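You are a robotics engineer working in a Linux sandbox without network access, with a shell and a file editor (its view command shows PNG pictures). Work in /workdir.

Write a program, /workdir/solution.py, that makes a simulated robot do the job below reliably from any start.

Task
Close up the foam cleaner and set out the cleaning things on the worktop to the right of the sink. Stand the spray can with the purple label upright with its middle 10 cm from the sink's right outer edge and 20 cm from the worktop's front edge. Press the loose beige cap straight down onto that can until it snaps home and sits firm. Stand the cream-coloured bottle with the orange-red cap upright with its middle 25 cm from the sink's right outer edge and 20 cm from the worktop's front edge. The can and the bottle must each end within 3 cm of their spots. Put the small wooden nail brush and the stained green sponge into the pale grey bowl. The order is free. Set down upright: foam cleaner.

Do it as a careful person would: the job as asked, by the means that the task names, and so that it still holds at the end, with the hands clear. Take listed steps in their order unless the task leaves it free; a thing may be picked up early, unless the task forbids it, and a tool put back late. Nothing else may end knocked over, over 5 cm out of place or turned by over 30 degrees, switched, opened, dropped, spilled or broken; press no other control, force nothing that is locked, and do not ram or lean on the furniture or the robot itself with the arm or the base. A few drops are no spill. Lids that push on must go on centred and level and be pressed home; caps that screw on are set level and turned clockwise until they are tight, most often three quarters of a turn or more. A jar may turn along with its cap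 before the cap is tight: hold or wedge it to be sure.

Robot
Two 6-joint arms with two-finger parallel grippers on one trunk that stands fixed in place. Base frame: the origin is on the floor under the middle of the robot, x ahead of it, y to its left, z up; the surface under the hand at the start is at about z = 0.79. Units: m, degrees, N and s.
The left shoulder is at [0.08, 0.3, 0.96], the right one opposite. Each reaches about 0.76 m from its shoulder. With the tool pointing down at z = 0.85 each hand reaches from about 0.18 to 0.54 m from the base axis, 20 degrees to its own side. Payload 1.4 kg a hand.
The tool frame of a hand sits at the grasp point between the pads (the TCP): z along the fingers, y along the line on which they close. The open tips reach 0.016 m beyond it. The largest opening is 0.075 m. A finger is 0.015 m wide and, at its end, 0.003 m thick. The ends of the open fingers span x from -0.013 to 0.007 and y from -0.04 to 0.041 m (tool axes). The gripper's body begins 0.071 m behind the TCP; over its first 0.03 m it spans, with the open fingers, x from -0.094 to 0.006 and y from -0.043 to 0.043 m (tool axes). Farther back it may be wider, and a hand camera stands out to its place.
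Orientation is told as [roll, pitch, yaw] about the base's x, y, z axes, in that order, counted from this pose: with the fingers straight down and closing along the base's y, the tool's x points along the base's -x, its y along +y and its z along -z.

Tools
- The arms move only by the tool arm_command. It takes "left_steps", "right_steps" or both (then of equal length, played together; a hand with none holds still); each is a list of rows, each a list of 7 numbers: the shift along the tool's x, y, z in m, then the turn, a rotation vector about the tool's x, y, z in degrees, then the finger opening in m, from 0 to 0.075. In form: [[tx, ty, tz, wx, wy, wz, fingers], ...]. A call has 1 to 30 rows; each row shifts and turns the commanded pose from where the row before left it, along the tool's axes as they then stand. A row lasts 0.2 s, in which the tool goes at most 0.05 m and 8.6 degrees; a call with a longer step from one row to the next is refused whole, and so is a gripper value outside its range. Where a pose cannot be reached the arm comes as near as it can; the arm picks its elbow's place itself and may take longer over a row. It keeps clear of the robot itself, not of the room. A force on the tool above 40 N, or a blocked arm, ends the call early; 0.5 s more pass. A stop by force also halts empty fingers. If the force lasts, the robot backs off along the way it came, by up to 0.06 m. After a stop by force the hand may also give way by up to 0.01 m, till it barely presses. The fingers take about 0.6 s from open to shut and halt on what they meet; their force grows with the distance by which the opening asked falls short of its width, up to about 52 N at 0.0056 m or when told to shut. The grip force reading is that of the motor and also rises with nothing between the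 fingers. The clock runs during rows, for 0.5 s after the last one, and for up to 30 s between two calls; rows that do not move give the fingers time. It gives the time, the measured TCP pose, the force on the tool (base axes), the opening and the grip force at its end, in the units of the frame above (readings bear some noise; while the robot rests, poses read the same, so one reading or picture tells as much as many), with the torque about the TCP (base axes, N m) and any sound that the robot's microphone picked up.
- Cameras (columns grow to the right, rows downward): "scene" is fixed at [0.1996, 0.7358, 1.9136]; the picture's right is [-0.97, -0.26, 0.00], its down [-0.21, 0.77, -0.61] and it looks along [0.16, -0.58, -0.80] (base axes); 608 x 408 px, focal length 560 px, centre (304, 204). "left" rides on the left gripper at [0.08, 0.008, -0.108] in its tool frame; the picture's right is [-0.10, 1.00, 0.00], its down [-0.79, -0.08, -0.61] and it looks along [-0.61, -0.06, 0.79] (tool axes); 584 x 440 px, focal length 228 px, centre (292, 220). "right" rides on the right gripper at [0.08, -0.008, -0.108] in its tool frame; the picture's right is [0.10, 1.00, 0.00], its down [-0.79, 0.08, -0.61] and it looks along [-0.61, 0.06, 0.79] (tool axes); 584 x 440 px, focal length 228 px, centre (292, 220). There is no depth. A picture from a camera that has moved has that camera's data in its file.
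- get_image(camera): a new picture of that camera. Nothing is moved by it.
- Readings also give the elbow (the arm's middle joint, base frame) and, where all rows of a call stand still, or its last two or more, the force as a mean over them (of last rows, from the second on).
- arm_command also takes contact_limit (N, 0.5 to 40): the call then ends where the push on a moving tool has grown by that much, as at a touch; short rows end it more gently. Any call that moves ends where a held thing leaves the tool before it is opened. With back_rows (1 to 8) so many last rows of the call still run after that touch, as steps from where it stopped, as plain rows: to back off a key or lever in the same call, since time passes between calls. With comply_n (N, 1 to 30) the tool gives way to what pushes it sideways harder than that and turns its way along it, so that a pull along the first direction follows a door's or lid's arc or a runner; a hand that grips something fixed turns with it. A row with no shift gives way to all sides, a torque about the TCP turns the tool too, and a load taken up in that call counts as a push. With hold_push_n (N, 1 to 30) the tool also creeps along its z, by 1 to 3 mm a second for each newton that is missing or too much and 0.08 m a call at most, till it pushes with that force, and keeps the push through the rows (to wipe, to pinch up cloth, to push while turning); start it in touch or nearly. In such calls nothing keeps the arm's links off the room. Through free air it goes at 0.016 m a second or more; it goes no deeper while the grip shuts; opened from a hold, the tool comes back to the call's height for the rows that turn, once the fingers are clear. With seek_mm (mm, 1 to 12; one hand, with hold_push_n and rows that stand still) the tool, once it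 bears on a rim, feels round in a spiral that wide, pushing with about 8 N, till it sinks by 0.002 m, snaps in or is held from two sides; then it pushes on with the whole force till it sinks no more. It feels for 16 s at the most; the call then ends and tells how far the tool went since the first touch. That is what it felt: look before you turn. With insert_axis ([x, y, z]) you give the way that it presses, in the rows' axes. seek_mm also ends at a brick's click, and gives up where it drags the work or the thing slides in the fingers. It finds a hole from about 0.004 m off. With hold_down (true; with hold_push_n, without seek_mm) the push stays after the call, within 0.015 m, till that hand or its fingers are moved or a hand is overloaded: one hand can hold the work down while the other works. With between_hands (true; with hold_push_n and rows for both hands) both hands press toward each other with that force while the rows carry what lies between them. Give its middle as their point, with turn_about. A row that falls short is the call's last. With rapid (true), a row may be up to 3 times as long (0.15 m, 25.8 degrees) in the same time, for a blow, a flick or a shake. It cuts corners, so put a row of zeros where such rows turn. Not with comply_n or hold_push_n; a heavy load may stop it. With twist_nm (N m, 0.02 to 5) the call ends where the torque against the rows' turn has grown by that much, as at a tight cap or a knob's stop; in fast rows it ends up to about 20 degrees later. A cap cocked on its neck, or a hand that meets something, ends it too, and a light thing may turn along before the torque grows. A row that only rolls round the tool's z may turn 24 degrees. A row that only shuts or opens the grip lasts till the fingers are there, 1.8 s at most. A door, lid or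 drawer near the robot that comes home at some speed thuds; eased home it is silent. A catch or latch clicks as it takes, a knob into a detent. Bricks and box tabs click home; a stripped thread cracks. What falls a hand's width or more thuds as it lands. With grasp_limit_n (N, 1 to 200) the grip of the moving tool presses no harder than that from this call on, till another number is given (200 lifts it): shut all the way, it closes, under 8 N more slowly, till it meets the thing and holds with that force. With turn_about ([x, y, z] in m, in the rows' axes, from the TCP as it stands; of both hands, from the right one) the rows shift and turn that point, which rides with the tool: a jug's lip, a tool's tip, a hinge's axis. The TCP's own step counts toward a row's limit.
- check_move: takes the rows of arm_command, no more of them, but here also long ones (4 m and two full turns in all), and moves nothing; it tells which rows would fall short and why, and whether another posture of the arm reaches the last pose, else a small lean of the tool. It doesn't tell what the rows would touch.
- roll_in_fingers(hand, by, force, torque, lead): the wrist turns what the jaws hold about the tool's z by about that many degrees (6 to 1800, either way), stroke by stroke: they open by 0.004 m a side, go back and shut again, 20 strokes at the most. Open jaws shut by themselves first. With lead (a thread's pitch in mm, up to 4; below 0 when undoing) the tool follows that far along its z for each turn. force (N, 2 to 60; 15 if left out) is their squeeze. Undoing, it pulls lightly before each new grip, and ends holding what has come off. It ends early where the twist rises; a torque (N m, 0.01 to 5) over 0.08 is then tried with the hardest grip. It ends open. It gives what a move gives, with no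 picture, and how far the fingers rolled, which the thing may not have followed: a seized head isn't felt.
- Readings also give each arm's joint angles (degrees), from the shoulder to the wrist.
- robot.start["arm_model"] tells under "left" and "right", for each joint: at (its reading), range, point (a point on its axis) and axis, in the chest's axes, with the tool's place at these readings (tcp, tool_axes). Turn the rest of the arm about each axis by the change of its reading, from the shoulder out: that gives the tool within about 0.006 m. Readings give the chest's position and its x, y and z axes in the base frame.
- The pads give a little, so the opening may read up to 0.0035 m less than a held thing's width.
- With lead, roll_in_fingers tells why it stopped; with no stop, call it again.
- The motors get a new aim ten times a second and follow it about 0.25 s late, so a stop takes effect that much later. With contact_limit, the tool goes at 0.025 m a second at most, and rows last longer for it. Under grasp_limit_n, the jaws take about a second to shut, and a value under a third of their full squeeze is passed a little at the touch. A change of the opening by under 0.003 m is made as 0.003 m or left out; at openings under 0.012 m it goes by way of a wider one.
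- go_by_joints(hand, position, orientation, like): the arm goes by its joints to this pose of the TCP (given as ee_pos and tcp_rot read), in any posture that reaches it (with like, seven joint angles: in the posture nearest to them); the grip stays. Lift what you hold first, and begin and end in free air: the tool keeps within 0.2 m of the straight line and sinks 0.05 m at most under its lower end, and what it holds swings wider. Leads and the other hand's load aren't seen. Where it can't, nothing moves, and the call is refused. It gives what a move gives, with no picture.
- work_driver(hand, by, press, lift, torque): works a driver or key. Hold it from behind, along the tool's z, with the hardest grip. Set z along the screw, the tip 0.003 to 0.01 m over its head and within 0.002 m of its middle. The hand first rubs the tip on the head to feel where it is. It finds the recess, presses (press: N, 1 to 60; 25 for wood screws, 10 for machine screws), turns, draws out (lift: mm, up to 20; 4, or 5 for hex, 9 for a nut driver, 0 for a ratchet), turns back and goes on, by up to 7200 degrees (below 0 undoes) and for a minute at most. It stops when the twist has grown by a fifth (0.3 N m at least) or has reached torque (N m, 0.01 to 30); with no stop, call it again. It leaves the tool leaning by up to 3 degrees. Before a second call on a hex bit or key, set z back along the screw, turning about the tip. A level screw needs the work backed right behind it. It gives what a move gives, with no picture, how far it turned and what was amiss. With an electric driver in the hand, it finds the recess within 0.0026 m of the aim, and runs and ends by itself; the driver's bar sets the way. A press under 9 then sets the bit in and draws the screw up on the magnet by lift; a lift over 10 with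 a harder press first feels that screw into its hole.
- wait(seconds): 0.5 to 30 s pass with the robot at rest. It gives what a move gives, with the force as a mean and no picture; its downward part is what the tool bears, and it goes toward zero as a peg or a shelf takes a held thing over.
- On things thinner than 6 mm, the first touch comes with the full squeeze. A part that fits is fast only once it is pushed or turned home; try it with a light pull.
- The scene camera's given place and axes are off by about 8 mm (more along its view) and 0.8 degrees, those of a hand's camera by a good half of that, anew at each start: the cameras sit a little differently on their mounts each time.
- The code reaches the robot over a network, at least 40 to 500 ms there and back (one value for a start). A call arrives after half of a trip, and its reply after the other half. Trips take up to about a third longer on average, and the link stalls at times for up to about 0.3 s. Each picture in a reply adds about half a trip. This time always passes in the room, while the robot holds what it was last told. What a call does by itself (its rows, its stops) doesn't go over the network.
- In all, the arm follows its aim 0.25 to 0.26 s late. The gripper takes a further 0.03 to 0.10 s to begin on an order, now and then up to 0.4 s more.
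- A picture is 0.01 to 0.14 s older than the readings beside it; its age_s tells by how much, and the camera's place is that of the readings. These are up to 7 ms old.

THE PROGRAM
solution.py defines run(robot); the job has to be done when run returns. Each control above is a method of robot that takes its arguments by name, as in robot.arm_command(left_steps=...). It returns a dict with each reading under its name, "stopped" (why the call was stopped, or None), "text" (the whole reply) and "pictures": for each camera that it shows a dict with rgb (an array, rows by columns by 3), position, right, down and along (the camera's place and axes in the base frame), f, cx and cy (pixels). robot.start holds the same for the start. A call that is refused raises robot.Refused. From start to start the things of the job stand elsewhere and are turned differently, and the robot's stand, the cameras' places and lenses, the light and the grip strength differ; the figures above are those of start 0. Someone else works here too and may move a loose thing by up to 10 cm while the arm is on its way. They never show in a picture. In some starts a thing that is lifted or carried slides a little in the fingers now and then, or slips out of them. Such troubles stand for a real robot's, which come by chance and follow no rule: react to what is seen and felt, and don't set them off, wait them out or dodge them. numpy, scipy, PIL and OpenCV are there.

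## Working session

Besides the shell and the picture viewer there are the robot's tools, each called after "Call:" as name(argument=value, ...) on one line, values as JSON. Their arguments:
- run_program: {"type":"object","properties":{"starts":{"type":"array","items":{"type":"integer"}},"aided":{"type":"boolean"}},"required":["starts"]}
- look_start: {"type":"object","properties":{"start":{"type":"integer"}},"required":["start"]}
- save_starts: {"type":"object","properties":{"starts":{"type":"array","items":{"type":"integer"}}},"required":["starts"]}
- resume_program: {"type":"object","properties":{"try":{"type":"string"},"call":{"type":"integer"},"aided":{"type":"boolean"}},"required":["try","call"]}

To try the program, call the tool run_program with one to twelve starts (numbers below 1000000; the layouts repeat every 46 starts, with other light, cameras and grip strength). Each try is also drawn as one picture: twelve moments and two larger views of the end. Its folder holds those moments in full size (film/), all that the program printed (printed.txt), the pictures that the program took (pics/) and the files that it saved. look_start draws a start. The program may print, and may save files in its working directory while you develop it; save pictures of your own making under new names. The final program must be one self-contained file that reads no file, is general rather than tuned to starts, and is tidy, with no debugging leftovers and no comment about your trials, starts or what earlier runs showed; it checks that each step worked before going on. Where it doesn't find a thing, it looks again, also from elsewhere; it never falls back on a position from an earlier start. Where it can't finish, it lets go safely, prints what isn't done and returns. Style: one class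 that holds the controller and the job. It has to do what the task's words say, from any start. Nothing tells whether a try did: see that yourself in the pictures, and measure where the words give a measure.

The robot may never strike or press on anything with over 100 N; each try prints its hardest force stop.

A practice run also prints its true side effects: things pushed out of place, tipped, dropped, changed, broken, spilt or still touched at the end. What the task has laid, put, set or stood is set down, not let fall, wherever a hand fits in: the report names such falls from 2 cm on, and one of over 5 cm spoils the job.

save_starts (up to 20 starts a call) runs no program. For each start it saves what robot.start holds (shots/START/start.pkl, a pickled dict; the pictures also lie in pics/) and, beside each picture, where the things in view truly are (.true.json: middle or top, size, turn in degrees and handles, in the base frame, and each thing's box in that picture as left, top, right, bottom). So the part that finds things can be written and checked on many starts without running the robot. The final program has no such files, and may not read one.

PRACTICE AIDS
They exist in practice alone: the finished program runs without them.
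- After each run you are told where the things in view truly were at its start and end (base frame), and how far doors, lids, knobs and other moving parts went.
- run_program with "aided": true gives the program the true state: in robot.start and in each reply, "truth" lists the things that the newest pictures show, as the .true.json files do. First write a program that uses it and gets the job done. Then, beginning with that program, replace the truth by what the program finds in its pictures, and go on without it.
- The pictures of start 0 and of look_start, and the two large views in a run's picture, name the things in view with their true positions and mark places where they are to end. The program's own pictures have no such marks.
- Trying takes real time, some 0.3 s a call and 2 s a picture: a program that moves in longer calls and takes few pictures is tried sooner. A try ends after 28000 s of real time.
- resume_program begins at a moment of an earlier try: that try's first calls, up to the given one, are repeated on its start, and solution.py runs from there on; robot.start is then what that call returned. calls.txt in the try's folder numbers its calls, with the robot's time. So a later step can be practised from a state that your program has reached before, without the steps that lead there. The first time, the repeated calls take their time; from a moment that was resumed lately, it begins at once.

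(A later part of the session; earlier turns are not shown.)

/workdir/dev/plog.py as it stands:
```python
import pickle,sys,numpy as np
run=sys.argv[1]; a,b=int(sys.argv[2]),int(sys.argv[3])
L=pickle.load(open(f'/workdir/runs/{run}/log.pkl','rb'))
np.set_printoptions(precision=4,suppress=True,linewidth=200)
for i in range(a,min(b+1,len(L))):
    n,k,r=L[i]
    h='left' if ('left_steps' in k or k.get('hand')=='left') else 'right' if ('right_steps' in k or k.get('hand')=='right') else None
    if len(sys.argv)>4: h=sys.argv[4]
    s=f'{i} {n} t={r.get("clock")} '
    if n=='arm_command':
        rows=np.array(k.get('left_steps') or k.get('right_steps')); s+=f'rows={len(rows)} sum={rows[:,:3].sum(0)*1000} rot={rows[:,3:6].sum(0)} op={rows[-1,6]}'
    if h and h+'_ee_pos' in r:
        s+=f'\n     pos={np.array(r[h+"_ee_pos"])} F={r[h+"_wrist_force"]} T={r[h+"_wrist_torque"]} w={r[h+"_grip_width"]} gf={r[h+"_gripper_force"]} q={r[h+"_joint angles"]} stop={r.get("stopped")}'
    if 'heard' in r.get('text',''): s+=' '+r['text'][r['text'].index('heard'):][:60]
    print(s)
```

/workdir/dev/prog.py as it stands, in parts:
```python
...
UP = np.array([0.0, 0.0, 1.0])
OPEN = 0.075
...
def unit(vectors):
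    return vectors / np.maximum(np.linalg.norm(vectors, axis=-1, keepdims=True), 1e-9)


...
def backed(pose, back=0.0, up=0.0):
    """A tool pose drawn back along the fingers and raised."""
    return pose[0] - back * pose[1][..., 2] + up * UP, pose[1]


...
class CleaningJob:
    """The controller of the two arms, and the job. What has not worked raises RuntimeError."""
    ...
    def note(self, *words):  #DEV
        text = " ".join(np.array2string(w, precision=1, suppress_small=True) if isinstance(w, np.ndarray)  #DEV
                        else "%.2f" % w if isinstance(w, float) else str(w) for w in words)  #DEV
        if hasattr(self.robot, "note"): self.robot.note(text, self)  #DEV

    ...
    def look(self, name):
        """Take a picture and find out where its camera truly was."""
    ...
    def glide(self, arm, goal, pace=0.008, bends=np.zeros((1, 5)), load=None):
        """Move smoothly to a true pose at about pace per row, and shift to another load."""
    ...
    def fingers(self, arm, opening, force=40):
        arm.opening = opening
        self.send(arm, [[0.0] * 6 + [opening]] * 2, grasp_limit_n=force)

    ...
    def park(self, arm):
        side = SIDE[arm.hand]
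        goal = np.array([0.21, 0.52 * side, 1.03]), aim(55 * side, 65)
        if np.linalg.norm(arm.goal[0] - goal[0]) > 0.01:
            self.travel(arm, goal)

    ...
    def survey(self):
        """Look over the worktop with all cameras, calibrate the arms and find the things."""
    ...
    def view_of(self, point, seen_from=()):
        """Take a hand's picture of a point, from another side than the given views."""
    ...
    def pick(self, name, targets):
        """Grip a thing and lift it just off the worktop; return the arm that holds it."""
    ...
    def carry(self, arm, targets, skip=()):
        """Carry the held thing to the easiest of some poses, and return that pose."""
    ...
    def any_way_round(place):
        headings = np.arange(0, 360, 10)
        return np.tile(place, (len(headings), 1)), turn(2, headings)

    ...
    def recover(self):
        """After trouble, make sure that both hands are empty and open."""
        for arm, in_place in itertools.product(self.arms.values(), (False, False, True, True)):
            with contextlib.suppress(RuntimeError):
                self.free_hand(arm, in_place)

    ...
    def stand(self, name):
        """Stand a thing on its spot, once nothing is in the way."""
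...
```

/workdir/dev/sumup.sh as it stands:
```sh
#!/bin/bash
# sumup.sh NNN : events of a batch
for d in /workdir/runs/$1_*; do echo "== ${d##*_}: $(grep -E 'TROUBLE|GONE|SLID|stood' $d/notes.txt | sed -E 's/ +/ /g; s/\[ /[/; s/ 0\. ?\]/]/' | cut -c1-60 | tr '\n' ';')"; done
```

Call:
run_program(starts=[63,64,65,66,67,68,69,70,71,72,73,74])

```text
start 63: the program ran to its end; ended at 340 s after 169 calls; force stops 0; side effects: none; picture: runs/016_start63/film.png
truly, at the start (base frame, m): foam cleaner can middle [0.648, -0.042, 0.865], turned -117.0 degrees; sink-side worktop top [0.44, -0.16, 0.79], turned -90.0 degrees; cream cleaner bottle middle [0.737, -0.061, 0.911], turned -98.0 degrees; nail brush middle [0.346, -0.431, 0.807], turned -70.0 degrees; cleaning bowl middle [0.508, -0.496, 0.824], turned -104.0 degrees; old scouring sponge middle [0.35, -0.25, 0.808]; used sediment cartridge middle [0.456, 0.25, 0.729], turned -89.0 degrees; used granular carbon cartridge middle [0.488, 0.195, 0.726], turned -90.0 degrees; foam can cap middle [0.35, -0.08, 0.813], turned -90.0 degrees; dish cloth middle [0.598, 0.361, 0.745], its own corners [[0.54, 0.398, 0.755], [0.653, 0.395, 0.754], [0.654, 0.35, 0.657], [0.542, 0.342, 0.657]], 25% lying open; used sediment cartridge middle [0.464, 0.107, 0.727], turned -90.0 degrees; used carbon block cartridge middle [0.527, 0.135, 0.725], turned -80.0 degrees; chopstick middle [0.65, -0.175, 0.905], turned -90.0 degrees; chopstick middle [0.664, -0.176, 0.905], turned -90.0 degrees; chopstick middle [0.678, -0.177, 0.904], turned -90.0 degrees; chopstick holder middle [0.674, -0.149, 0.865], turned -94.0 degrees
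truly, at the end (base frame, m): foam cleaner can middle [0.469, -0.089, 0.865], turned -148.0 degrees; sink-side worktop top [0.44, -0.16, 0.79], turned -90.0 degrees; cream cleaner bottle middle [0.476, -0.24, 0.911], turned -101.0 degrees; nail brush middle [0.503, -0.497, 0.826], turned -69.0 degrees; cleaning bowl middle [0.508, -0.496, 0.824], turned -104.0 degrees; old scouring sponge middle [0.522, -0.49, 0.858]; cream cleaner bottle cap middle [0.476, -0.24, 1.026], turned -101.0 degrees
truly, parts that move: foam can button slides from 0 (shut) to 3 (open) mm: -0 at the start, -0 to -0 on the way, -0 at the end; mixer spout turns from 0 (shut) to 80 (open) degrees: 0 at the start, 0 to 0 on the way, 0 at the end; top drawer slides from 0 (shut) to 400 (open) mm: 0 at the start, 0 to 0 on the way, 0 at the end; drinking tap lever turns from 0 (shut) to 90 (open) degrees: 90 at the start, 90 to 90 on the way, 90 at the end

start 64: the program ran to its end; ended at 356 s after 176 calls; force stops 0; side effects: none; picture: runs/016_start64/film.png
truly, at the start (base frame, m): foam cleaner can middle [0.662, 0.079, 0.865], turned -1.0 degrees; sink-side worktop top [0.44, -0.06, 0.79], turned -90.0 degrees; cream cleaner bottle middle [0.737, 0.039, 0.911], turned -98.0 degrees; nail brush middle [0.325, -0.262, 0.807], turned 154.0 degrees; cleaning bowl middle [0.495, -0.355, 0.824], turned 110.0 degrees; old scouring sponge middle [0.35, -0.15, 0.808]; used sediment cartridge middle [0.456, 0.35, 0.729], turned -89.0 degrees; used granular carbon cartridge middle [0.488, 0.295, 0.726], turned -90.0 degrees; used sediment cartridge middle [0.464, 0.207, 0.727], turned -90.0 degrees; used carbon block cartridge middle [0.527, 0.235, 0.725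], turned -80.0 degrees; dish cloth middle [0.598, 0.461, 0.745], its own corners [[0.54, 0.498, 0.755], [0.653, 0.495, 0.754], [0.654, 0.45, 0.657], [0.542, 0.442, 0.657]], 25% lying open; foam can cap middle [0.35, 0.02, 0.813], turned -90.0 degrees; chopstick middle [0.65, -0.075, 0.905], turned -90.0 degrees; chopstick middle [0.664, -0.076, 0.905], turned -90.0 degrees; used filter membrane middle [0.587, 0.425, 0.622], turned -90.0 degrees; foam can button middle [0.662, 0.079, 0.951], slid to -0.0 (shut 0.0, open 0.003)
truly, at the end (base frame, m): foam cleaner can middle [0.469, 0.01, 0.865], turned -31.0 degrees; cream cleaner bottle middle [0.464, -0.142, 0.911], turned -102.0 degrees; nail brush middle [0.491, -0.361, 0.826], turned 152.0 degrees; cleaning bowl middle [0.495, -0.355, 0.824], turned 110.0 degrees; old scouring sponge middle [0.502, -0.342, 0.856]
truly, parts that move: foam can button slides from 0 (shut) to 3 (open) mm: -0 at the start, -0 to -0 on the way, -0 at the end; top drawer slides from 0 (shut) to 400 (open) mm: 0 at the start, 0 to 0 on the way, 0 at the end; tank cupboard door turns from 0 (shut) to 110 (open) degrees: 0 at the start, 0 to 0 on the way, 0 at the end; drinking tap lever turns from 0 (shut) to 90 (open) degrees: 90 at the start, 90 to 90 on the way, 90 at the end

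start 65: the program ran to its end; ended at 611 s after 272 calls; force stops 0; side effects: nail brush was let fall 4 cm into its place; picture: runs/016_start65/film.png
truly, at the start (base frame, m): foam cleaner can middle [0.637, -0.033, 0.865], turned -125.0 degrees; sink-side worktop top [0.44, -0.16, 0.79], turned -90.0 degrees; cream cleaner bottle middle [0.737, -0.061, 0.911], turned -98.0 degrees; nail brush middle [0.334, -0.364, 0.807], turned 60.0 degrees; cleaning bowl middle [0.489, -0.442, 0.824], turned -105.0 degrees; old scouring sponge middle [0.35, -0.25, 0.808]; used sediment cartridge middle [0.456, 0.25, 0.729], turned -89.0 degrees; used granular carbon cartridge middle [0.488, 0.195, 0.726], turned -90.0 degrees; foam can cap middle [0.35, -0.08, 0.813], turned -90.0 degrees; dish cloth middle [0.598, 0.361, 0.745], its own corners [[0.54, 0.398, 0.755], [0.653, 0.395, 0.754], [0.654, 0.35, 0.657], [0.542, 0.342, 0.657]], 25% lying open; used sediment cartridge middle [0.464, 0.107, 0.727], turned -90.0 degrees; used carbon block cartridge middle [0.527, 0.135, 0.725], turned -80.0 degrees; chopstick middle [0.65, -0.175, 0.905], turned -90.0 degrees; chopstick middle [0.664, -0.176, 0.905], turned -90.0 degrees; chopstick middle [0.678, -0.177, 0.904], turned -90.0 degrees; chopstick holder middle [0.674, -0.149, 0.865], turned -94.0 degrees
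truly, at the end (base frame, m): foam cleaner can middle [0.472, -0.087, 0.865], turned -106.0 degrees; cream cleaner bottle middle [0.467, -0.243, 0.912], turned -103.0 degrees; nail brush middle [0.48, -0.431, 0.826], turned 8.0 degrees; cleaning bowl middle [0.489, -0.442, 0.824], turned -105.0 degrees; old scouring sponge middle [0.493, -0.454, 0.855]; cream cleaner bottle cap middle [0.467, -0.243, 1.027], turned -103.0 degrees
truly, parts that move: foam can button slides from 0 (shut) to 3 (open) mm: -0 at the start, -0 to -0 on the way, -0 at the end; mixer lever turns from 0 (shut) to 28 (open) degrees: 0 at the start, 0 to 0 on the way, 0 at the end; mixer spout turns from 0 (shut) to 80 (open) degrees: 0 at the start, 0 to 0 on the way, 0 at the end; drinking tap lever turns from 0 (shut) to 90 (open) degrees: 90 at the start, 90 to 90 on the way, 90 at the end; top drawer slides from 0 (shut) to 400 (open) mm: 0 at the start, 0 to 0 on the way, 0 at the end; tank cupboard door turns from 0 (shut) to 110 (open) degrees: 0 at the start, 0 to 0 on the way, 0 at the end
A try to put the brush into the bowl has failed: stopped in row 15 (right hand): the held thing left the tool.
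A try to put the brush into the bowl has failed: the brush was not found.
A try to put the brush into the bowl has failed: the brush was not found.
A try to put the brush into the bowl has failed: the brush was not found.
A try to put the brush into the bowl has failed: the brush was not found.
A try to put the brush into the bowl has failed: the brush was not found.
Not done: put the brush into the bowl.

start 66: the program ran to its end; ended at 359 s after 174 calls; force stops 0; side effects: none; picture: runs/016_start66/film.png
truly, at the start (base frame, m): foam cleaner can middle [0.645, 0.079, 0.865], turned 81.0 degrees; sink-side worktop top [0.44, -0.06, 0.79], turned -90.0 degrees; cream cleaner bottle middle [0.737, 0.039, 0.911], turned -98.0 degrees; nail brush middle [0.346, -0.355, 0.807], turned -160.0 degrees; cleaning bowl middle [0.599, -0.296, 0.824], turned 90.0 degrees; old scouring sponge middle [0.35, -0.15, 0.808]; used sediment cartridge middle [0.456, 0.35, 0.729], turned -89.0 degrees; used granular carbon cartridge middle [0.488, 0.295, 0.726], turned -90.0 degrees; used sediment cartridge middle [0.464, 0.207, 0.727], turned -90.0 degrees; used carbon block cartridge middle [0.527, 0.235, 0.725], turned -80.0 degrees; dish cloth middle [0.598, 0.461, 0.745], its own corners [[0.54, 0.498, 0.755], [0.653, 0.495, 0.754], [0.654, 0.45, 0.657], [0.542, 0.442, 0.657]], 25% lying open; foam can cap middle [0.35, 0.02, 0.813], turned -90.0 degrees; chopstick middle [0.65, -0.075, 0.905], turned -90.0 degrees; mixer lever middle [0.716, 0.412, 0.876], turned to 0.0 degrees (shut 0.0, open 28.0); foam can button middle [0.645, 0.079, 0.951], slid to -0.0 (shut 0.0, open 0.003); chopstick middle [0.664, -0.076, 0.905], turned -90.0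 degrees
truly, at the end (base frame, m): foam cleaner can middle [0.469, 0.011, 0.865], turned 40.0 degrees; sink-side worktop top [0.44, -0.06, 0.79], turned -90.0 degrees; cream cleaner bottle middle [0.467, -0.138, 0.911], turned -99.0 degrees; cleaning bowl middle [0.599, -0.296, 0.824], turned 91.0 degrees; old scouring sponge middle [0.596, -0.281, 0.855]; used sediment cartridge middle [0.456, 0.35, 0.729], turned -89.0 degrees
truly, parts that move: mixer lever turns from 0 (shut) to 28 (open) degrees: 0 at the start, 0 to 0 on the way, 0 at the end; foam can button slides from 0 (shut) to 3 (open) mm: -0 at the start, -0 to -0 on the way, -0 at the end; top drawer slides from 0 (shut) to 400 (open) mm: 0 at the start, 0 to 0 on the way, 0 at the end; drinking tap lever turns from 0 (shut) to 90 (open) degrees: 90 at the start, 90 to 90 on the way, 90 at the end

start 67: the program ran to its end; ended at 325 s after 181 calls; force stops 0; side effects: none; picture: runs/016_start67/film.png
truly, at the start (base frame, m): foam cleaner can middle [0.616, 0.063, 0.865], turned -62.0 degrees; sink-side worktop top [0.44, -0.06, 0.79], turned -90.0 degrees; cream cleaner bottle middle [0.737, 0.039, 0.911], turned -98.0 degrees; nail brush middle [0.334, -0.38, 0.807], turned 67.0 degrees; cleaning bowl middle [0.548, -0.319, 0.824], turned 170.0 degrees; old scouring sponge middle [0.35, -0.15, 0.808]; used sediment cartridge middle [0.456, 0.35, 0.729], turned -89.0 degrees; used granular carbon cartridge middle [0.488, 0.295, 0.726], turned -90.0 degrees; used sediment cartridge middle [0.464, 0.207, 0.727], turned -90.0 degrees; used carbon block cartridge middle [0.527, 0.235, 0.725], turned -80.0 degrees; foam can cap middle [0.35, 0.02, 0.813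], turned -90.0 degrees; dish cloth middle [0.598, 0.461, 0.745], its own corners [[0.54, 0.498, 0.755], [0.653, 0.495, 0.754], [0.654, 0.45, 0.657], [0.542, 0.442, 0.657]], 25% lying open; foam can button middle [0.616, 0.063, 0.951], slid to -0.0 (shut 0.0, open 0.003); chopstick middle [0.65, -0.075, 0.905], turned -90.0 degrees; chopstick middle [0.664, -0.076, 0.905], turned -90.0 degrees; used filter membrane middle [0.587, 0.425, 0.622], turned -90.0 degrees
truly, at the end (base frame, m): foam cleaner can middle [0.47, 0.009, 0.865], turned -52.0 degrees; cream cleaner bottle middle [0.464, -0.141, 0.911], turned -103.0 degrees; nail brush middle [0.543, -0.319, 0.825], turned 61.0 degrees; cleaning bowl middle [0.548, -0.319, 0.824], turned 170.0 degrees; old scouring sponge middle [0.561, -0.327, 0.857]
truly, parts that move: foam can button slides from 0 (shut) to 3 (open) mm: -0 at the start, -0 to -0 on the way, -0 at the end; tank cupboard door turns from 0 (shut) to 110 (open) degrees: 0 at the start, 0 to 0 on the way, 0 at the end; drinking tap lever turns from 0 (shut) to 90 (open) degrees: 90 at the start, 90 to 90 on the way, 90 at the end

start 68: the program ran to its end; ended at 354 s after 169 calls; force stops 0; side effects: none; picture: runs/016_start68/film.png
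truly, at the start (base frame, m): foam cleaner can middle [0.647, 0.078, 0.865], turned -136.0 degrees; sink-side worktop top [0.44, -0.06, 0.79], turned -90.0 degrees; cream cleaner bottle middle [0.737, 0.039, 0.911], turned -98.0 degrees; nail brush middle [0.383, -0.385, 0.807], turned 88.0 degrees; cleaning bowl middle [0.617, -0.32, 0.824], turned -102.0 degrees; old scouring sponge middle [0.35, -0.15, 0.808]; used sediment cartridge middle [0.456, 0.35, 0.729], turned -89.0 degrees; used granular carbon cartridge middle [0.488, 0.295, 0.726], turned -90.0 degrees; used sediment cartridge middle [0.464, 0.207, 0.727], turned -90.0 degrees; used carbon block cartridge middle [0.527, 0.235, 0.725], turned -80.0 degrees; dish cloth middle [0.598, 0.461, 0.745], its own corners [[0.54, 0.498, 0.755], [0.653, 0.495, 0.754], [0.654, 0.45, 0.657], [0.542, 0.442, 0.657]], 25% lying open; foam can cap middle [0.35, 0.02, 0.813], turned -90.0 degrees; chopstick middle [0.65, -0.075, 0.905], turned -90.0 degrees; mixer lever middle [0.716, 0.412, 0.876], turned to 0.0 degrees (shut 0.0, open 28.0); foam can button middle [0.647, 0.078, 0.951], slid to -0.0 (shut 0.0, open 0.003); chopstick middle [0.664, -0.076, 0.905], turned -90.0 degrees
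truly, at the end (base frame, m): foam cleaner can middle [0.472, 0.01, 0.865], turned -101.0 degrees; sink-side worktop top [0.44, -0.06, 0.79], turned -90.0 degrees; cream cleaner bottle middle [0.467, -0.139, 0.911], turned -97.0 degrees; nail brush middle [0.611, -0.328, 0.826], turned 162.0 degrees; cleaning bowl middle [0.615, -0.323, 0.824], turned -95.0 degrees; old scouring sponge middle [0.62, -0.309, 0.857]; used sediment cartridge middle [0.456, 0.35, 0.729], turned -89.0 degrees
truly, parts that move: mixer lever turns from 0 (shut) to 28 (open) degrees: 0 at the start, 0 to 0 on the way, 0 at the end; foam can button slides from 0 (shut) to 3 (open) mm: -0 at the start, -0 to -0 on the way, -0 at the end; top drawer slides from 0 (shut) to 400 (open) mm: 0 at the start, 0 to 0 on the way, 0 at the end; middle drawer slides from 0 (shut) to 400 (open) mm: 0 at the start, 0 to 0 on the way, 0 at the end; drinking tap lever turns from 0 (shut) to 90 (open) degrees: 90 at the start, 90 to 90 on the way, 90 at the end

start 69: the program ran to its end; ended at 352 s after 174 calls; force stops 0; side effects: none; picture: runs/016_start69/film.png
truly, at the start (base frame, m): foam cleaner can middle [0.511, 0.052, 0.865], turned 126.0 degrees; sink-side worktop top [0.39, -0.01, 0.79], turned -90.0 degrees; cream cleaner bottle middle [0.687, 0.089, 0.911], turned -98.0 degrees; nail brush middle [0.363, -0.354, 0.807], turned -110.0 degrees; cleaning bowl middle [0.553, -0.262, 0.824], turned -81.0 degrees; old scouring sponge middle [0.3, -0.1, 0.808]; used sediment cartridge middle [0.414, 0.257, 0.727], turned -90.0 degrees; used granular carbon cartridge middle [0.438, 0.345, 0.726], turned -90.0 degrees; used carbon block cartridge middle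 [0.477, 0.285, 0.725], turned -80.0 degrees; used sediment cartridge middle [0.406, 0.4, 0.729], turned -89.0 degrees; foam can cap middle [0.3, 0.07, 0.813], turned -90.0 degrees; foam can button middle [0.511, 0.052, 0.951], slid to -0.0 (shut 0.0, open 0.003); dish cloth middle [0.548, 0.511, 0.745], its own corners [[0.49, 0.548, 0.755], [0.603, 0.545, 0.754], [0.604, 0.5, 0.657], [0.492, 0.492, 0.657]], 25% lying open; top drawer middle [0.439, -0.472, 0.627], slid to 0.0 (shut 0.0, open 0.4); mixer lever middle [0.666, 0.462, 0.876], turned to 0.0 degrees (shut 0.0, open 28.0); pre-filter housing middle [0.72, -0.31, 0.928], turned -90.0 degrees
truly, at the end (base frame, m): foam cleaner can middle [0.422, 0.059, 0.865], turned 126.0 degrees; sink-side worktop top [0.39, -0.01, 0.79], turned -90.0 degrees; cream cleaner bottle middle [0.417, -0.088, 0.911], turned -107.0 degrees; nail brush middle [0.546, -0.26, 0.826], turned -121.0 degrees; cleaning bowl middle [0.553, -0.262, 0.824], turned -81.0 degrees; old scouring sponge middle [0.563, -0.27, 0.857]; bottle brush middle [0.35, -0.9, 0.822], turned -90.0 degrees
truly, parts that move: foam can button slides from 0 (shut) to 3 (open) mm: -0 at the start, -0 to -0 on the way, -0 at the end; top drawer slides from 0 (shut) to 400 (open) mm: 0 at the start, 0 to 0 on the way, 0 at the end; mixer lever turns from 0 (shut) to 28 (open) degrees: 0 at the start, 0 to 0 on the way, 0 at the end; drinking tap lever turns from 0 (shut) to 90 (open) degrees: 90 at the start, 90 to 90 on the way, 90 at the end

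start 70: the program ran to its end; ended at 297 s after 166 calls; force stops 0; side effects: none; picture: runs/016_start70/film.png
truly, at the start (base frame, m): foam cleaner can middle [0.624, -0.037, 0.865], turned 89.0 degrees; sink-side worktop top [0.44, -0.16, 0.79], turned -90.0 degrees; cream cleaner bottle middle [0.737, -0.061, 0.911], turned -98.0 degrees; nail brush middle [0.422, -0.498, 0.807], turned 68.0 degrees; cleaning bowl middle [0.581, -0.436, 0.824], turned -43.0 degrees; old scouring sponge middle [0.35, -0.25, 0.808]; used sediment cartridge middle [0.456, 0.25, 0.729], turned -89.0 degrees; used granular carbon cartridge middle [0.488, 0.195, 0.726], turned -90.0 degrees; foam can cap middle [0.35, -0.08, 0.813], turned -90.0 degrees; dish cloth middle [0.598, 0.361, 0.745], its own corners [[0.54, 0.398, 0.755], [0.653, 0.395, 0.754], [0.654, 0.35, 0.657], [0.542, 0.342, 0.657]], 25% lying open; used sediment cartridge middle [0.464, 0.107, 0.727], turned -90.0 degrees; used carbon block cartridge middle [0.527, 0.135, 0.725], turned -80.0 degrees; chopstick middle [0.65, -0.175, 0.905], turned -90.0 degrees; chopstick middle [0.664, -0.176, 0.905], turned -90.0 degrees; chopstick middle [0.678, -0.177, 0.904], turned -90.0 degrees; chopstick holder middle [0.674, -0.149, 0.865], turned -94.0 degrees
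truly, at the end (base frame, m): foam cleaner can middle [0.469, -0.091, 0.865], turned 98.0 degrees; sink-side worktop top [0.44, -0.16, 0.79], turned -90.0 degrees; cream cleaner bottle middle [0.473, -0.238, 0.912], turned -98.0 degrees; nail brush middle [0.574, -0.439, 0.826], turned 131.0 degrees; cleaning bowl middle [0.581, -0.436, 0.824], turned -43.0 degrees; old scouring sponge middle [0.592, -0.426, 0.859]; cream cleaner bottle cap middle [0.473, -0.238, 1.027], turned -98.0 degrees
truly, parts that move: foam can button slides from 0 (shut) to 3 (open) mm: -0 at the start, -0 to -0 on the way, -0 at the end; mixer lever turns from 0 (shut) to 28 (open) degrees: 0 at the start, 0 to 0 on the way, 0 at the end; mixer spout turns from 0 (shut) to 80 (open) degrees: 0 at the start, 0 to 0 on the way, 0 at the end; top drawer slides from 0 (shut) to 400 (open) mm: 0 at the start, 0 to 0 on the way, 0 at the end; tank cupboard door turns from 0 (shut) to 110 (open) degrees: 0 at the start, 0 to 0 on the way, 0 at the end; drinking tap lever turns from 0 (shut) to 90 (open) degrees: 90 at the start, 90 to 90 on the way, 90 at the end

start 71: the program ran to its end; ended at 385 s after 175 calls; force stops 0; side effects: none; picture: runs/016_start71/film.png
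truly, at the start (base frame, m): foam cleaner can middle [0.575, 0.093, 0.865], turned -60.0 degrees; sink-side worktop top [0.44, 0.04, 0.79], turned -90.0 degrees; cream cleaner bottle middle [0.737, 0.139, 0.911], turned -98.0 degrees; nail brush middle [0.319, -0.208, 0.807], turned -84.0 degrees; cleaning bowl middle [0.47, -0.349, 0.824], turned 58.0 degrees; old scouring sponge middle [0.35, -0.05, 0.808]; used sediment cartridge middle [0.464, 0.307, 0.727], turned -90.0 degrees; foam can cap middle [0.35, 0.12, 0.813], turned -90.0 degrees; used granular carbon cartridge middle [0.488, 0.395, 0.726], turned -90.0 degrees; used carbon block cartridge middle [0.527, 0.335, 0.725], turned -80.0 degrees; used sediment cartridge middle [0.456, 0.45, 0.729], turned -89.0 degrees; foam can button middle [0.575, 0.093, 0.951], slid to -0.0 (shut 0.0, open 0.003); dish cloth middle [0.598, 0.561, 0.745], its own corners [[0.54, 0.598, 0.755], [0.653, 0.595, 0.754], [0.654, 0.55, 0.657], [0.542, 0.542, 0.657]], 25% lying open; adjustable spanner middle [0.68, -0.48, 0.798], turned -78.0 degrees; drinking tap lever middle [0.751, 0.243, 0.829], turned to 90.0 degrees (shut 0.0, open 90.0); chopstick holder middle [0.674, 0.051, 0.865], turned -94.0 degrees
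truly, at the end (base frame, m): foam cleaner can middle [0.465, 0.111, 0.865], turned -64.0 degrees; cream cleaner bottle middle [0.465, -0.037, 0.911], turned -105.0 degrees; nail brush middle [0.468, -0.351, 0.825], turned -101.0 degrees; cleaning bowl middle [0.47, -0.349, 0.824], turned 58.0 degrees; old scouring sponge middle [0.484, -0.349, 0.859]; used sediment cartridge middle [0.456, 0.45, 0.729], turned -89.0 degrees; bottle brush middle [0.4, -0.85, 0.822], turned -90.0 degrees; used granular carbon cartridge middle [0.488, 0.395, 0.726], turned -90.0 degrees
truly, parts that move: foam can button slides from 0 (shut) to 3 (open) mm: -0 at the start, -0 to -0 on the way, -0 at the end; drinking tap lever turns from 0 (shut) to 90 (open) degrees: 90 at the start, 90 to 90 on the way, 90 at the end; top drawer slides from 0 (shut) to 400 (open) mm: 0 at the start, 0 to 0 on the way, 0 at the end

start 72: the program ran to its end; ended at 326 s after 182 calls; force stops 0; side effects: none; picture: runs/016_start72/film.png
truly, at the start (base frame, m): foam cleaner can middle [0.572, -0.071, 0.865], turned -21.0 degrees; sink-side worktop top [0.44, -0.16, 0.79], turned -90.0 degrees; cream cleaner bottle middle [0.737, -0.061, 0.911], turned -98.0 degrees; nail brush middle [0.353, -0.477, 0.807], turned 128.0 degrees; cleaning bowl middle [0.499, -0.471, 0.824], turned -87.0 degrees; old scouring sponge middle [0.35, -0.25, 0.808]; used sediment cartridge middle [0.456, 0.25, 0.729], turned -89.0 degrees; used granular carbon cartridge middle [0.488, 0.195, 0.726], turned -90.0 degrees; foam can cap middle [0.35, -0.08, 0.813], turned -90.0 degrees; dish cloth middle [0.598, 0.361, 0.745], its own corners [[0.54, 0.398, 0.755], [0.653, 0.395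, 0.754], [0.654, 0.35, 0.657], [0.542, 0.342, 0.657]], 25% lying open; used sediment cartridge middle [0.464, 0.107, 0.727], turned -90.0 degrees; used carbon block cartridge middle [0.527, 0.135, 0.725], turned -80.0 degrees; chopstick middle [0.65, -0.175, 0.905], turned -90.0 degrees; chopstick middle [0.664, -0.176, 0.905], turned -90.0 degrees; foam can button middle [0.572, -0.071, 0.951], slid to -0.0 (shut 0.0, open 0.003); chopstick middle [0.678, -0.177, 0.904], turned -90.0 degrees
truly, at the end (base frame, m): foam cleaner can middle [0.467, -0.09, 0.865], turned -18.0 degrees; sink-side worktop top [0.44, -0.16, 0.79], turned -90.0 degrees; cream cleaner bottle middle [0.472, -0.243, 0.911], turned -93.0 degrees; nail brush middle [0.495, -0.475, 0.826], turned 130.0 degrees; cleaning bowl middle [0.499, -0.471, 0.824], turned -87.0 degrees; old scouring sponge middle [0.51, -0.461, 0.858]; cream cleaner bottle cap middle [0.472, -0.243, 1.026], turned -93.0 degrees
truly, parts that move: foam can button slides from 0 (shut) to 3 (open) mm: -0 at the start, -0 to -0 on the way, -0 at the end; mixer lever turns from 0 (shut) to 28 (open) degrees: 0 at the start, 0 to 0 on the way, 0 at the end; mixer spout turns from 0 (shut) to 80 (open) degrees: 0 at the start, 0 to 0 on the way, 0 at the end; top drawer slides from 0 (shut) to 400 (open) mm: 0 at the start, 0 to 0 on the way, 0 at the end; middle drawer slides from 0 (shut) to 400 (open) mm: 0 at the start, 0 to 0 on the way, 0 at the end; drinking tap lever turns from 0 (shut) to 90 (open) degrees: 90 at the start, 90 to 90 on the way, 90 at the end
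A try to put the brush into the bowl has failed: stopped in row 6 (right hand): the held thing left the tool.

start 73: the program ran to its end; ended at 315 s after 171 calls; force stops 0; side effects: none; picture: runs/016_start73/film.png
truly, at the start (base frame, m): foam cleaner can middle [0.643, 0.079, 0.865], turned 159.0 degrees; sink-side worktop top [0.44, -0.06, 0.79], turned -90.0 degrees; cream cleaner bottle middle [0.737, 0.039, 0.911], turned -98.0 degrees; nail brush middle [0.371, -0.381, 0.807], turned 0.0 degrees; cleaning bowl middle [0.532, -0.335, 0.824], turned 99.0 degrees; old scouring sponge middle [0.35, -0.15, 0.808]; used sediment cartridge middle [0.456, 0.35, 0.729], turned -89.0 degrees; used granular carbon cartridge middle [0.488, 0.295, 0.726], turned -90.0 degrees; used sediment cartridge middle [0.464, 0.207, 0.727], turned -90.0 degrees; used carbon block cartridge middle [0.527, 0.235, 0.725], turned -80.0 degrees; foam can cap middle [0.35, 0.02, 0.813], turned -90.0 degrees; dish cloth middle [0.598, 0.461, 0.745], its own corners [[0.54, 0.498, 0.755], [0.653, 0.495, 0.754], [0.654, 0.45, 0.657], [0.542, 0.442, 0.657]], 25% lying open; chopstick middle [0.65, -0.075, 0.905], turned -90.0 degrees; foam can button middle [0.643, 0.079, 0.951], slid to -0.0 (shut 0.0, open 0.003); chopstick middle [0.664, -0.076, 0.905], turned -90.0 degrees; used filter membrane middle [0.587, 0.425, 0.622], turned -90.0 degrees
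truly, at the end (base frame, m): foam cleaner can middle [0.467, 0.016, 0.865], turned 125.0 degrees; sink-side worktop top [0.44, -0.06, 0.79], turned -90.0 degrees; cream cleaner bottle middle [0.465, -0.138, 0.911], turned -108.0 degrees; nail brush middle [0.532, -0.343, 0.826], turned 1.0 degrees; cleaning bowl middle [0.532, -0.335, 0.824], turned 99.0 degrees; old scouring sponge middle [0.532, -0.318, 0.856]; used sediment cartridge middle [0.456, 0.35, 0.729], turned -89.0 degrees
truly, parts that move: foam can button slides from 0 (shut) to 3 (open) mm: -0 at the start, -0 to -0 on the way, -0 at the end; top drawer slides from 0 (shut) to 400 (open) mm: 0 at the start, 0 to 0 on the way, 0 at the end; middle drawer slides from 0 (shut) to 400 (open) mm: 0 at the start, 0 to 0 on the way, 0 at the end; drinking tap lever turns from 0 (shut) to 90 (open) degrees: 90 at the start, 90 to 90 on the way, 90 at the end

start 74: the program ran to its end; ended at 397 s after 170 calls; force stops 0; side effects: none; picture: runs/016_start74/film.png
truly, at the start (base frame, m): foam cleaner can middle [0.628, -0.045, 0.865], turned 72.0 degrees; sink-side worktop top [0.44, -0.16, 0.79], turned -90.0 degrees; cream cleaner bottle middle [0.737, -0.061, 0.911], turned -98.0 degrees; nail brush middle [0.315, -0.506, 0.807], turned -171.0 degrees; cleaning bowl middle [0.475, -0.53, 0.824], turned -81.0 degrees; old scouring sponge middle [0.35, -0.25, 0.808]; used sediment cartridge middle [0.456, 0.25, 0.729], turned -89.0 degrees; used granular carbon cartridge middle [0.488, 0.195, 0.726], turned -90.0 degrees; foam can cap middle [0.35, -0.08, 0.813], turned -90.0 degrees; dish cloth middle [0.598, 0.361, 0.745], its own corners [[0.54, 0.398,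 0.755], [0.653, 0.395, 0.754], [0.654, 0.35, 0.657], [0.542, 0.342, 0.657]], 25% lying open; used sediment cartridge middle [0.464, 0.107, 0.727], turned -90.0 degrees; used carbon block cartridge middle [0.527, 0.135, 0.725], turned -80.0 degrees; chopstick middle [0.65, -0.175, 0.905], turned -90.0 degrees; chopstick middle [0.664, -0.176, 0.905], turned -90.0 degrees; chopstick middle [0.678, -0.177, 0.904], turned -90.0 degrees; chopstick holder middle [0.674, -0.149, 0.865], turned -94.0 degrees
truly, at the end (base frame, m): foam cleaner can middle [0.468, -0.092, 0.865], turned 89.0 degrees; cream cleaner bottle middle [0.473, -0.241, 0.912], turned -95.0 degrees; nail brush middle [0.476, -0.538, 0.826], turned -169.0 degrees; cleaning bowl middle [0.475, -0.53, 0.824], turned -81.0 degrees; old scouring sponge middle [0.472, -0.516, 0.857]; cream cleaner bottle cap middle [0.473, -0.241, 1.027], turned -95.0 degrees
truly, parts that move: foam can button slides from 0 (shut) to 3 (open) mm: -0 at the start, -0 to -0 on the way, -0 at the end; mixer lever turns from 0 (shut) to 28 (open) degrees: 0 at the start, 0 to 0 on the way, 0 at the end; mixer spout turns from 0 (shut) to 80 (open) degrees: 0 at the start, 0 to 0 on the way, 0 at the end; top drawer slides from 0 (shut) to 400 (open) mm: 0 at the start, 0 to 0 on the way, 0 at the end; middle drawer slides from 0 (shut) to 400 (open) mm: 0 at the start, 0 to 0 on the way, 0 at the end; tank cupboard door turns from 0 (shut) to 110 (open) degrees: 0 at the start, 0 to 0 on the way, 0 at the end; drinking tap lever turns from 0 (shut) to 90 (open) degrees: 90 at the start, 90 to 90 on the way, 90 at the end
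```

```bash
cd /workdir; dev/sumup.sh 016; for r in 65 72; do grep -v "^[0-9|]*   " runs/016_start$r/notes.txt | cut -c1-150 | sed -n '/gripped brush/,+22p' | head -24; done; python3 dev/plog.py 016_start65 33 37 | cut -c1-220
```

```text
== start63: 98|31 stood can [2.7 -2.2];162|47 stood bottle [-0.4 0.3];
== start64: 102|31 stood can [1.8 -1.];168|47 stood bottle [-5.2 -2.6];
== start65: 37|15 TROUBLE stopped in row 15 (right hand): the held thing;73|32 TROUBLE the brush was not found;91|41 TROUBLE the brush was not found;109|50 TROUBLE the brush was not found;127|59 TROUBLE the brush was not found;145|68 TROUBLE the brush was not found;199|82 stood can [1.9 3.1];265|98 stood bottle [-8. -4.2];
== start66: 100|31 stood can [2.5 -0.8];113|37 SLID;166|47 stood bottle [-3.5 3.3];
== start67: 100|31 stood can [1.7 0.7];121|37 SLID;124|38 SLID;173|47 stood bottle [-7.3 1.];
== start68: 97|31 stood can [2.7 0.9];161|47 stood bottle [-5.5 4.2];
== start69: 101|34 stood can [1.1 0.3];166|50 stood bottle [-5. 0.6];
== start70: 98|31 stood can [1.5 0.4];159|47 stood bottle [3. 3.2];
== start71: 97|31 stood can [1.1 1.];167|47 stood bottle [-5.9 3.1];
== start72: 37|15 TROUBLE stopped in row 6 (right hand): the held thing ;115|38 stood can [0.8 0.];175|54 stood bottle [0.4 -3.4];
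== start73: 103|35 stood can [-0.6 1.7];163|51 stood bottle [-9.2 2.6];
== start74: 106|34 stood can [1.8 1.1];163|50 stood bottle [0.1 0.8];
32|14 gripped brush 35.50 26.40
34|15 held brush 35.50 [-0.3 -0.6  2. ] 32.50 0.43 slid [-0.3 -0.6  1.9] 0.56 32.71 0.44
34|15 travel right [ 473.7 -438.5  909. ] room [36.  28.3 35.8]
37|15 TROUBLE stopped in row 15 (right hand): the held thing left the tool
37|15 release brush [ 451.6 -429.2  883.4] 0.17
40|16 travel right [ 379.9 -397.1  924.8] room [13.1 13.1 63.8]
42|17 search brush [ 262.5 -303.   790. ] 50.71 0.25 0.12 0.67
42|17 travel right [ 412.6 -334.   901. ] room [63.8 26.7 26.7]
44|18 search brush [ 262.5 -303.   790. ] 50.71 0.25 0.12 0.67
44|18 travel right [ 635.  -288.9  984.5] room [26.7 15.6 15.6]
46|19 search brush [ 262.5 -303.   790. ] 50.71 0.25 0.12 0.67
46|19 travel right [529.3 -73.6 954.8] room [15.6 15.6 48.9]
48|20 travel right [ 273.1 -128.1  963. ] room [48.9 48.9 52.4]
50|21 travel right [ 498.9 -493.2  959.8] room [52.3 16.5 16.5]
52|22 travel right [ 210. -520. 1030.] room [17.1 17.1 48.5]
53|22 travel left [ 647.4   -5.9 1004.5] room [54.6 20.4 20.4]
56|24 travel left [ 210.  520. 1030.] room [20.4 20.4 54.8]
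57|24 travel right [ 406.7 -434.2  960.8] room [48.5 48.5 92.4]
59|25 in bowl brush 0.01 288
59|25 travel right [ 457.3 -374.2  960.8] room [92.4 91.  91. ]
61|26 recheck bowl [2.5 0.  0. ] 0.39 0.71 1.50
61|26 in bowl brush 0.02 288
62|27 search brush [ 256.9 -123.7  790. ] 90.25 0.16 0.12 0.44
32|14 gripped brush 35.60 23.20
34|15 held brush 35.60 [ 0.7 -0.8  2.7] 27.98 0.39 slid [ 0.5 -0.6  2.8] 1.22 26.69 0.39
34|15 travel right [ 483.5 -482.1  908.3] room [31.3 28.  35.1]
37|15 TROUBLE stopped in row 6 (right hand): the held thing left the tool
37|15 release brush [ 353.6 -497.1  844.8] 0.22
40|16 search brush [ 340. -485.  790.] 125.61 0.32 0.95 1.15
40|16 travel right [ 331.7 -469.9  949.8] room [74.6 74.6 76.2]
42|17 search brush [ 341. -483.  790.] 125.31 0.46 0.98 1.51
43|18 grip brush right 0.66 16 [70. 26.  0.  0.  6.]
43|18 travel right [ 325.2 -460.7  891.2] room [76.2 55.5 55.5]
46|19 recheck brush [ 0.4 -0.8  0. ] 0.43 0.98 1.44
48|20 recheck brush [0. 0. 0.] 0.44 0.89 1.43
50|21 recheck brush [-0.4  0.4  0. ] 0.44 0.75 1.37
52|21 gripped brush 35.60 23.10
54|22 held brush 35.60 [ 0.5 -0.7  2.3] 29.21 0.41 slid [-0.4  0.5  3.2] 2.17 28.10 0.41
54|22 travel right [ 483.6 -482.2  908.7] room [38.5 33.4 35.5]
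56|23 held brush 35.60 [ 0.1 -0.1  0.7] 26.62 0.39 slid [-0.2  0.3  0.9] 0.30 27.10 0.39
56|23 recheck bowl [1.9 1.9 0. ] 0.31 0.64 1.23
64|23 release brush [ 487.2 -480.9  812.2] 0.37
68|24 in bowl brush 0.27 284
69|25 grip sponge right 0.97 16 [70. 23.  0.  0.  3.]
69|25 travel right [ 318.9 -255.1  888.2] room [38.4 38.4 49.5]
71|26 recheck sponge [ 0.4 -0.4  0. ] 0.48 0.99 1.54
33 arm_command t=77.9 rows=5 sum=[ -9.3488  -4.3011 -19.8292] rot=[ 0.978  -0.2983 -0.3975] op=0.0
     pos=[ 0.3335 -0.3613  0.8296] F=[0.3, -0.4, -2.7] T=[-0.02, -0.04, 0.0] w=0.0355 gf=26.1 q=[-16.9, 10.9, 0.0, 128.0, 37.8, 68.6, -75.6] stop=None
34 get_image t=None 
35 arm_command t=84.0 rows=19 sum=[ -53.641  -153.9055  -64.1431] rot=[ 3.1545  0.3835 10.1871] op=0.0
     pos=[ 0.458  -0.4233  0.9086] F=[-0.4, -1.0, -0.3] T=[0.02, -0.02, 0.04] w=0.0062 gf=0.3 q=[-20.0, 31.0, 0.0, 80.3, 62.6, 69.3, -68.7] stop=stopped in row 15 (right hand): the held thing left the tool; the commanded
36 wait t=85.1 
37 go_by_joints t=85.9 
     pos=[ 0.458  -0.4234  0.9086] F=[0.6, 0.6, -0.2] T=[0.0, 0.0, -0.02] w=0.0 gf=6.8 q=[-20.0, 31.0, 0.0, 80.3, 62.6, 69.3, -68.7] stop=None
```

```bash
cd /workdir/dev; python3 show.py 016_start65 3 0.8 16p 17p 25p 26p 35p 36p
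```

```text
(no output)
```

View /tmp/m.png

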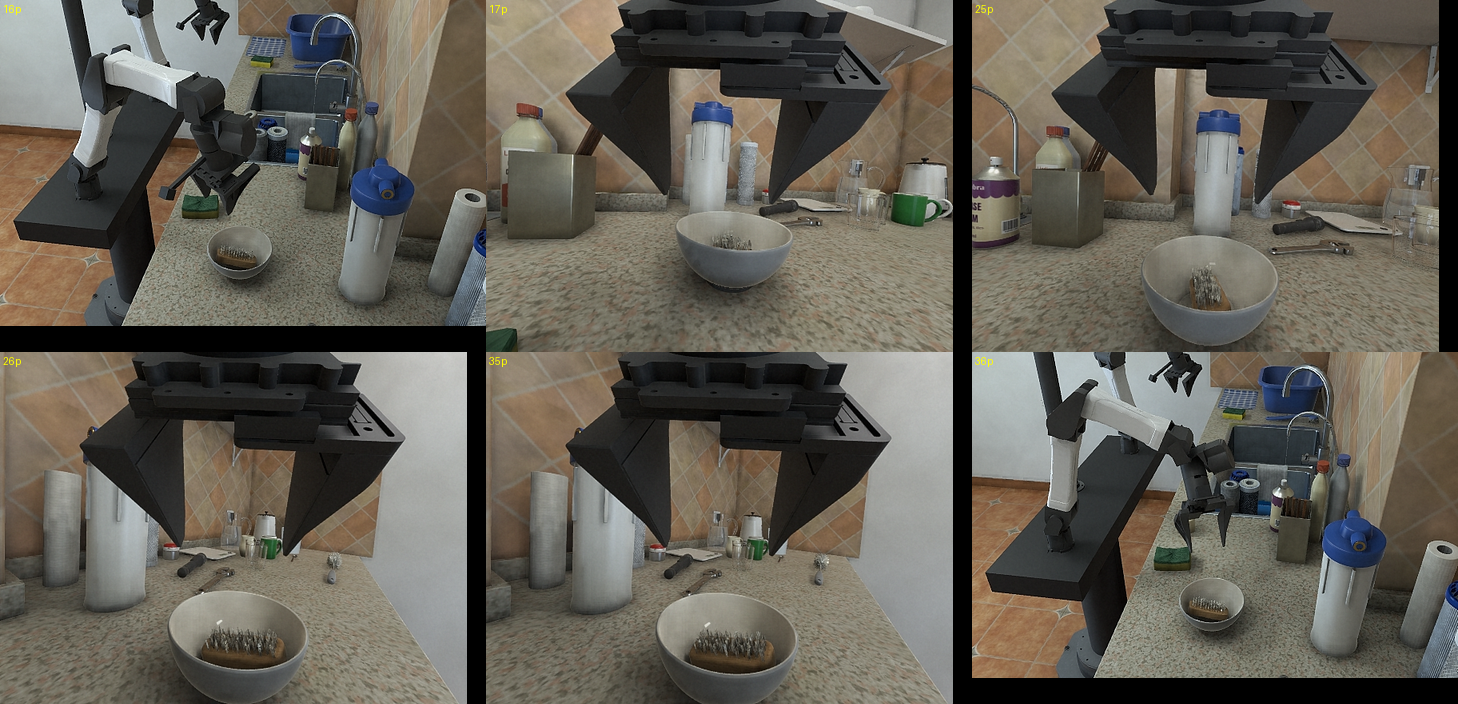

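```bash
cd /workdir/dev
cat > build.sh <<'E'
#!/bin/bash
# dev build by default; "final" strips the development lines; "hook FILE" adds an experiment
cd /workdir; cat src/*.py > dev/prog.py
if [ "$1" = final ]; then grep -v '#DEV$' dev/prog.py > solution.py
elif [ "$1" = hook ]; then cat dev/prog.py dev/$2 dev/rec.py > solution.py
else cat dev/prog.py dev/rec.py > solution.py; fi
E
cat > hook_scatter.py <<'E'

# experiment: drop brush, sponge and cap at awkward places, then take pictures from several sides
def run(robot):
    j=CleaningJob(robot); j.survey()
    rng=np.random.default_rng(int(robot.start['pictures']['scene']['rgb'].sum())%100000)
    def drop(arm):
        n=arm.held.name; arm.held=None; j.fingers(arm,OPEN); j.glide(arm,backed(arm.goal,0.04,0.04)); j.park(arm); j.note('DROPPED',n)
    def shots(p):
        V=[j.look('scene')]
        for _ in range(3): V.append(j.view_of(p,V))
    bowl=j.things['bowl'].place
    for n in ('brush','sponge'):
        try:
            way=unit(j.things[n].place-bowl); r=rng.choice([0.04,0.055,0.07,0.085,0.095])
            T=j.any_way_round(bowl+way*r+0.095*UP); k=rng.integers(0,36); T=(T[0][[k,k-18]],T[1][[k,k-18]]) if n=='sponge' and False else T
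            arm=j.pick(n,T); j.carry(arm,T); j.note('DROP',n,float(r)); drop(arm); shots(bowl+way*0.05+0.03*UP)
        except RuntimeError as e: print(n,e); j.recover()
    try:
        j.stand('can'); c=j.things['can'].place; way=unit(j.things['cap'].place-c); r=rng.choice([0.03,0.045,0.08,0.11])
        T=j.any_way_round(c+way*r+0.19*UP); arm=j.pick('cap',T); j.carry(arm,T); j.note('DROP cap',float(r)); drop(arm); shots(c+way*0.1+0.03*UP)
    except RuntimeError as e: print('cap',e); j.recover()
E
bash build.sh hook hook_scatter.py; cat ../src/10_geom.py | grep -n "^def " | cut -c1-110; cat ../src/15_shapes.py | head -32
```

```text
3:def turn(axis, degrees):
15:def spin(vector):
20:def spin_of(matrix):
24:def aim(heading, pitch, roll=0.0):
29:def arm_base(hand):
33:def forward(hand, q):
44:def inverse(hand, place, axes):
64:def sag(hand, q, error, load):
76:def lift_per_newton(hand, q):
82:def true_tool(hand, q, error, load=0.0):
91:def true_joints(hand, place, axes, error, load=0.0):
102:def camera_mount(hand, error):
106:def true_camera(hand, q, error, load=0.0):
112:def pose_gap(pose, other):
116:def project(view, points):
123:def rays(view, pixels):
128:def sheet(corner, across, down, width, height, cell):
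135:def rectify(view, image, plane, blend=cv2.INTER_LINEAR):
145:def blur(image, sigma):
149:def sample(image, pixels):
154:def step_in(profile, width):
160:def better_half(values):
164:def unit(vectors):
168:def heading_of(vector):
172:def tilt_of(axes):
176:def compose(pose, inner):
181:def invert(pose):
185:def backed(pose, back=0.0, up=0.0):
190:def route(start, goal, bends, share):
198:def eased(count):
203:def strides(places, axes):
210:def distances(points, blocks):


def gripper_parts(opening):
    """Convex pieces of the gripper in the tool's axes, as its own camera sees them."""
    gap = opening / 2
    finger = np.array([[0.003, gap, 0.017], [-0.008, gap, 0.017], [0.003, gap + 0.003, 0.017],
                       [0.007, gap, -0.06], [0.007, gap + 0.028, -0.055], [-0.05, gap, -0.045],
                       [-0.05, gap + 0.028, -0.055], [-0.09, gap, -0.07]])
    rail = np.array(list(itertools.product([-0.085, 0.007], [-0.055, 0.055], [-0.07, -0.08])))
    motor = np.array(list(itertools.product([-0.085, 0.0], [-0.04, 0.04], [-0.08, -0.12])))
    return finger, finger * [1, -1, 1], rail, motor


def hand_spheres(opening):
    """Spheres (x, y, z, radius) that cover the hand, in the tool's axes."""
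    finger = np.array([[-0.003, 0.001, 0.012, 0.005], [-0.005, 0.003, -0.003, 0.007],
                       [-0.003, 0.007, -0.022, 0.01], [-0.02, 0.007, -0.024, 0.01],
                       [-0.006, 0.012, -0.042, 0.013], [-0.034, 0.012, -0.044, 0.013],
                       [-0.007, 0.016, -0.058, 0.014], [-0.04, 0.016, -0.06, 0.014],
                       [-0.072, 0.012, -0.062, 0.014]]) + [0, opening / 2, 0, 0]
    rail = [[x, y, -0.086, 0.02] for x in (-0.012, -0.044, -0.076) for y in (-0.026, 0, 0.026)]
    motor = [[-0.044, 0, -0.12, 0.038], [-0.044, 0, -0.165, 0.042]]
    camera = [[0.01, 0, -0.125, 0.01], [0.045, 0, -0.122, 0.01], [0.086, 0, -0.116, 0.024]]
    return np.vstack([finger, finger * [1, -1, 1, 1], rail, motor, camera])


# Spheres along the arm: shares of the five joint places, and the radius.
ARM_SPHERES = np.array([[1 - t, t, 0, 0, 0, 0.045] for t in (0.25, 0.5, 0.75, 1)]
                       + [[0, 1 - t, t, 0, 0, 0.042] for t in (0.2, 0.4, 0.6, 0.8, 1)]
                       + [[0, 0, 0.5, 0.5, 0, 0.045]])
```

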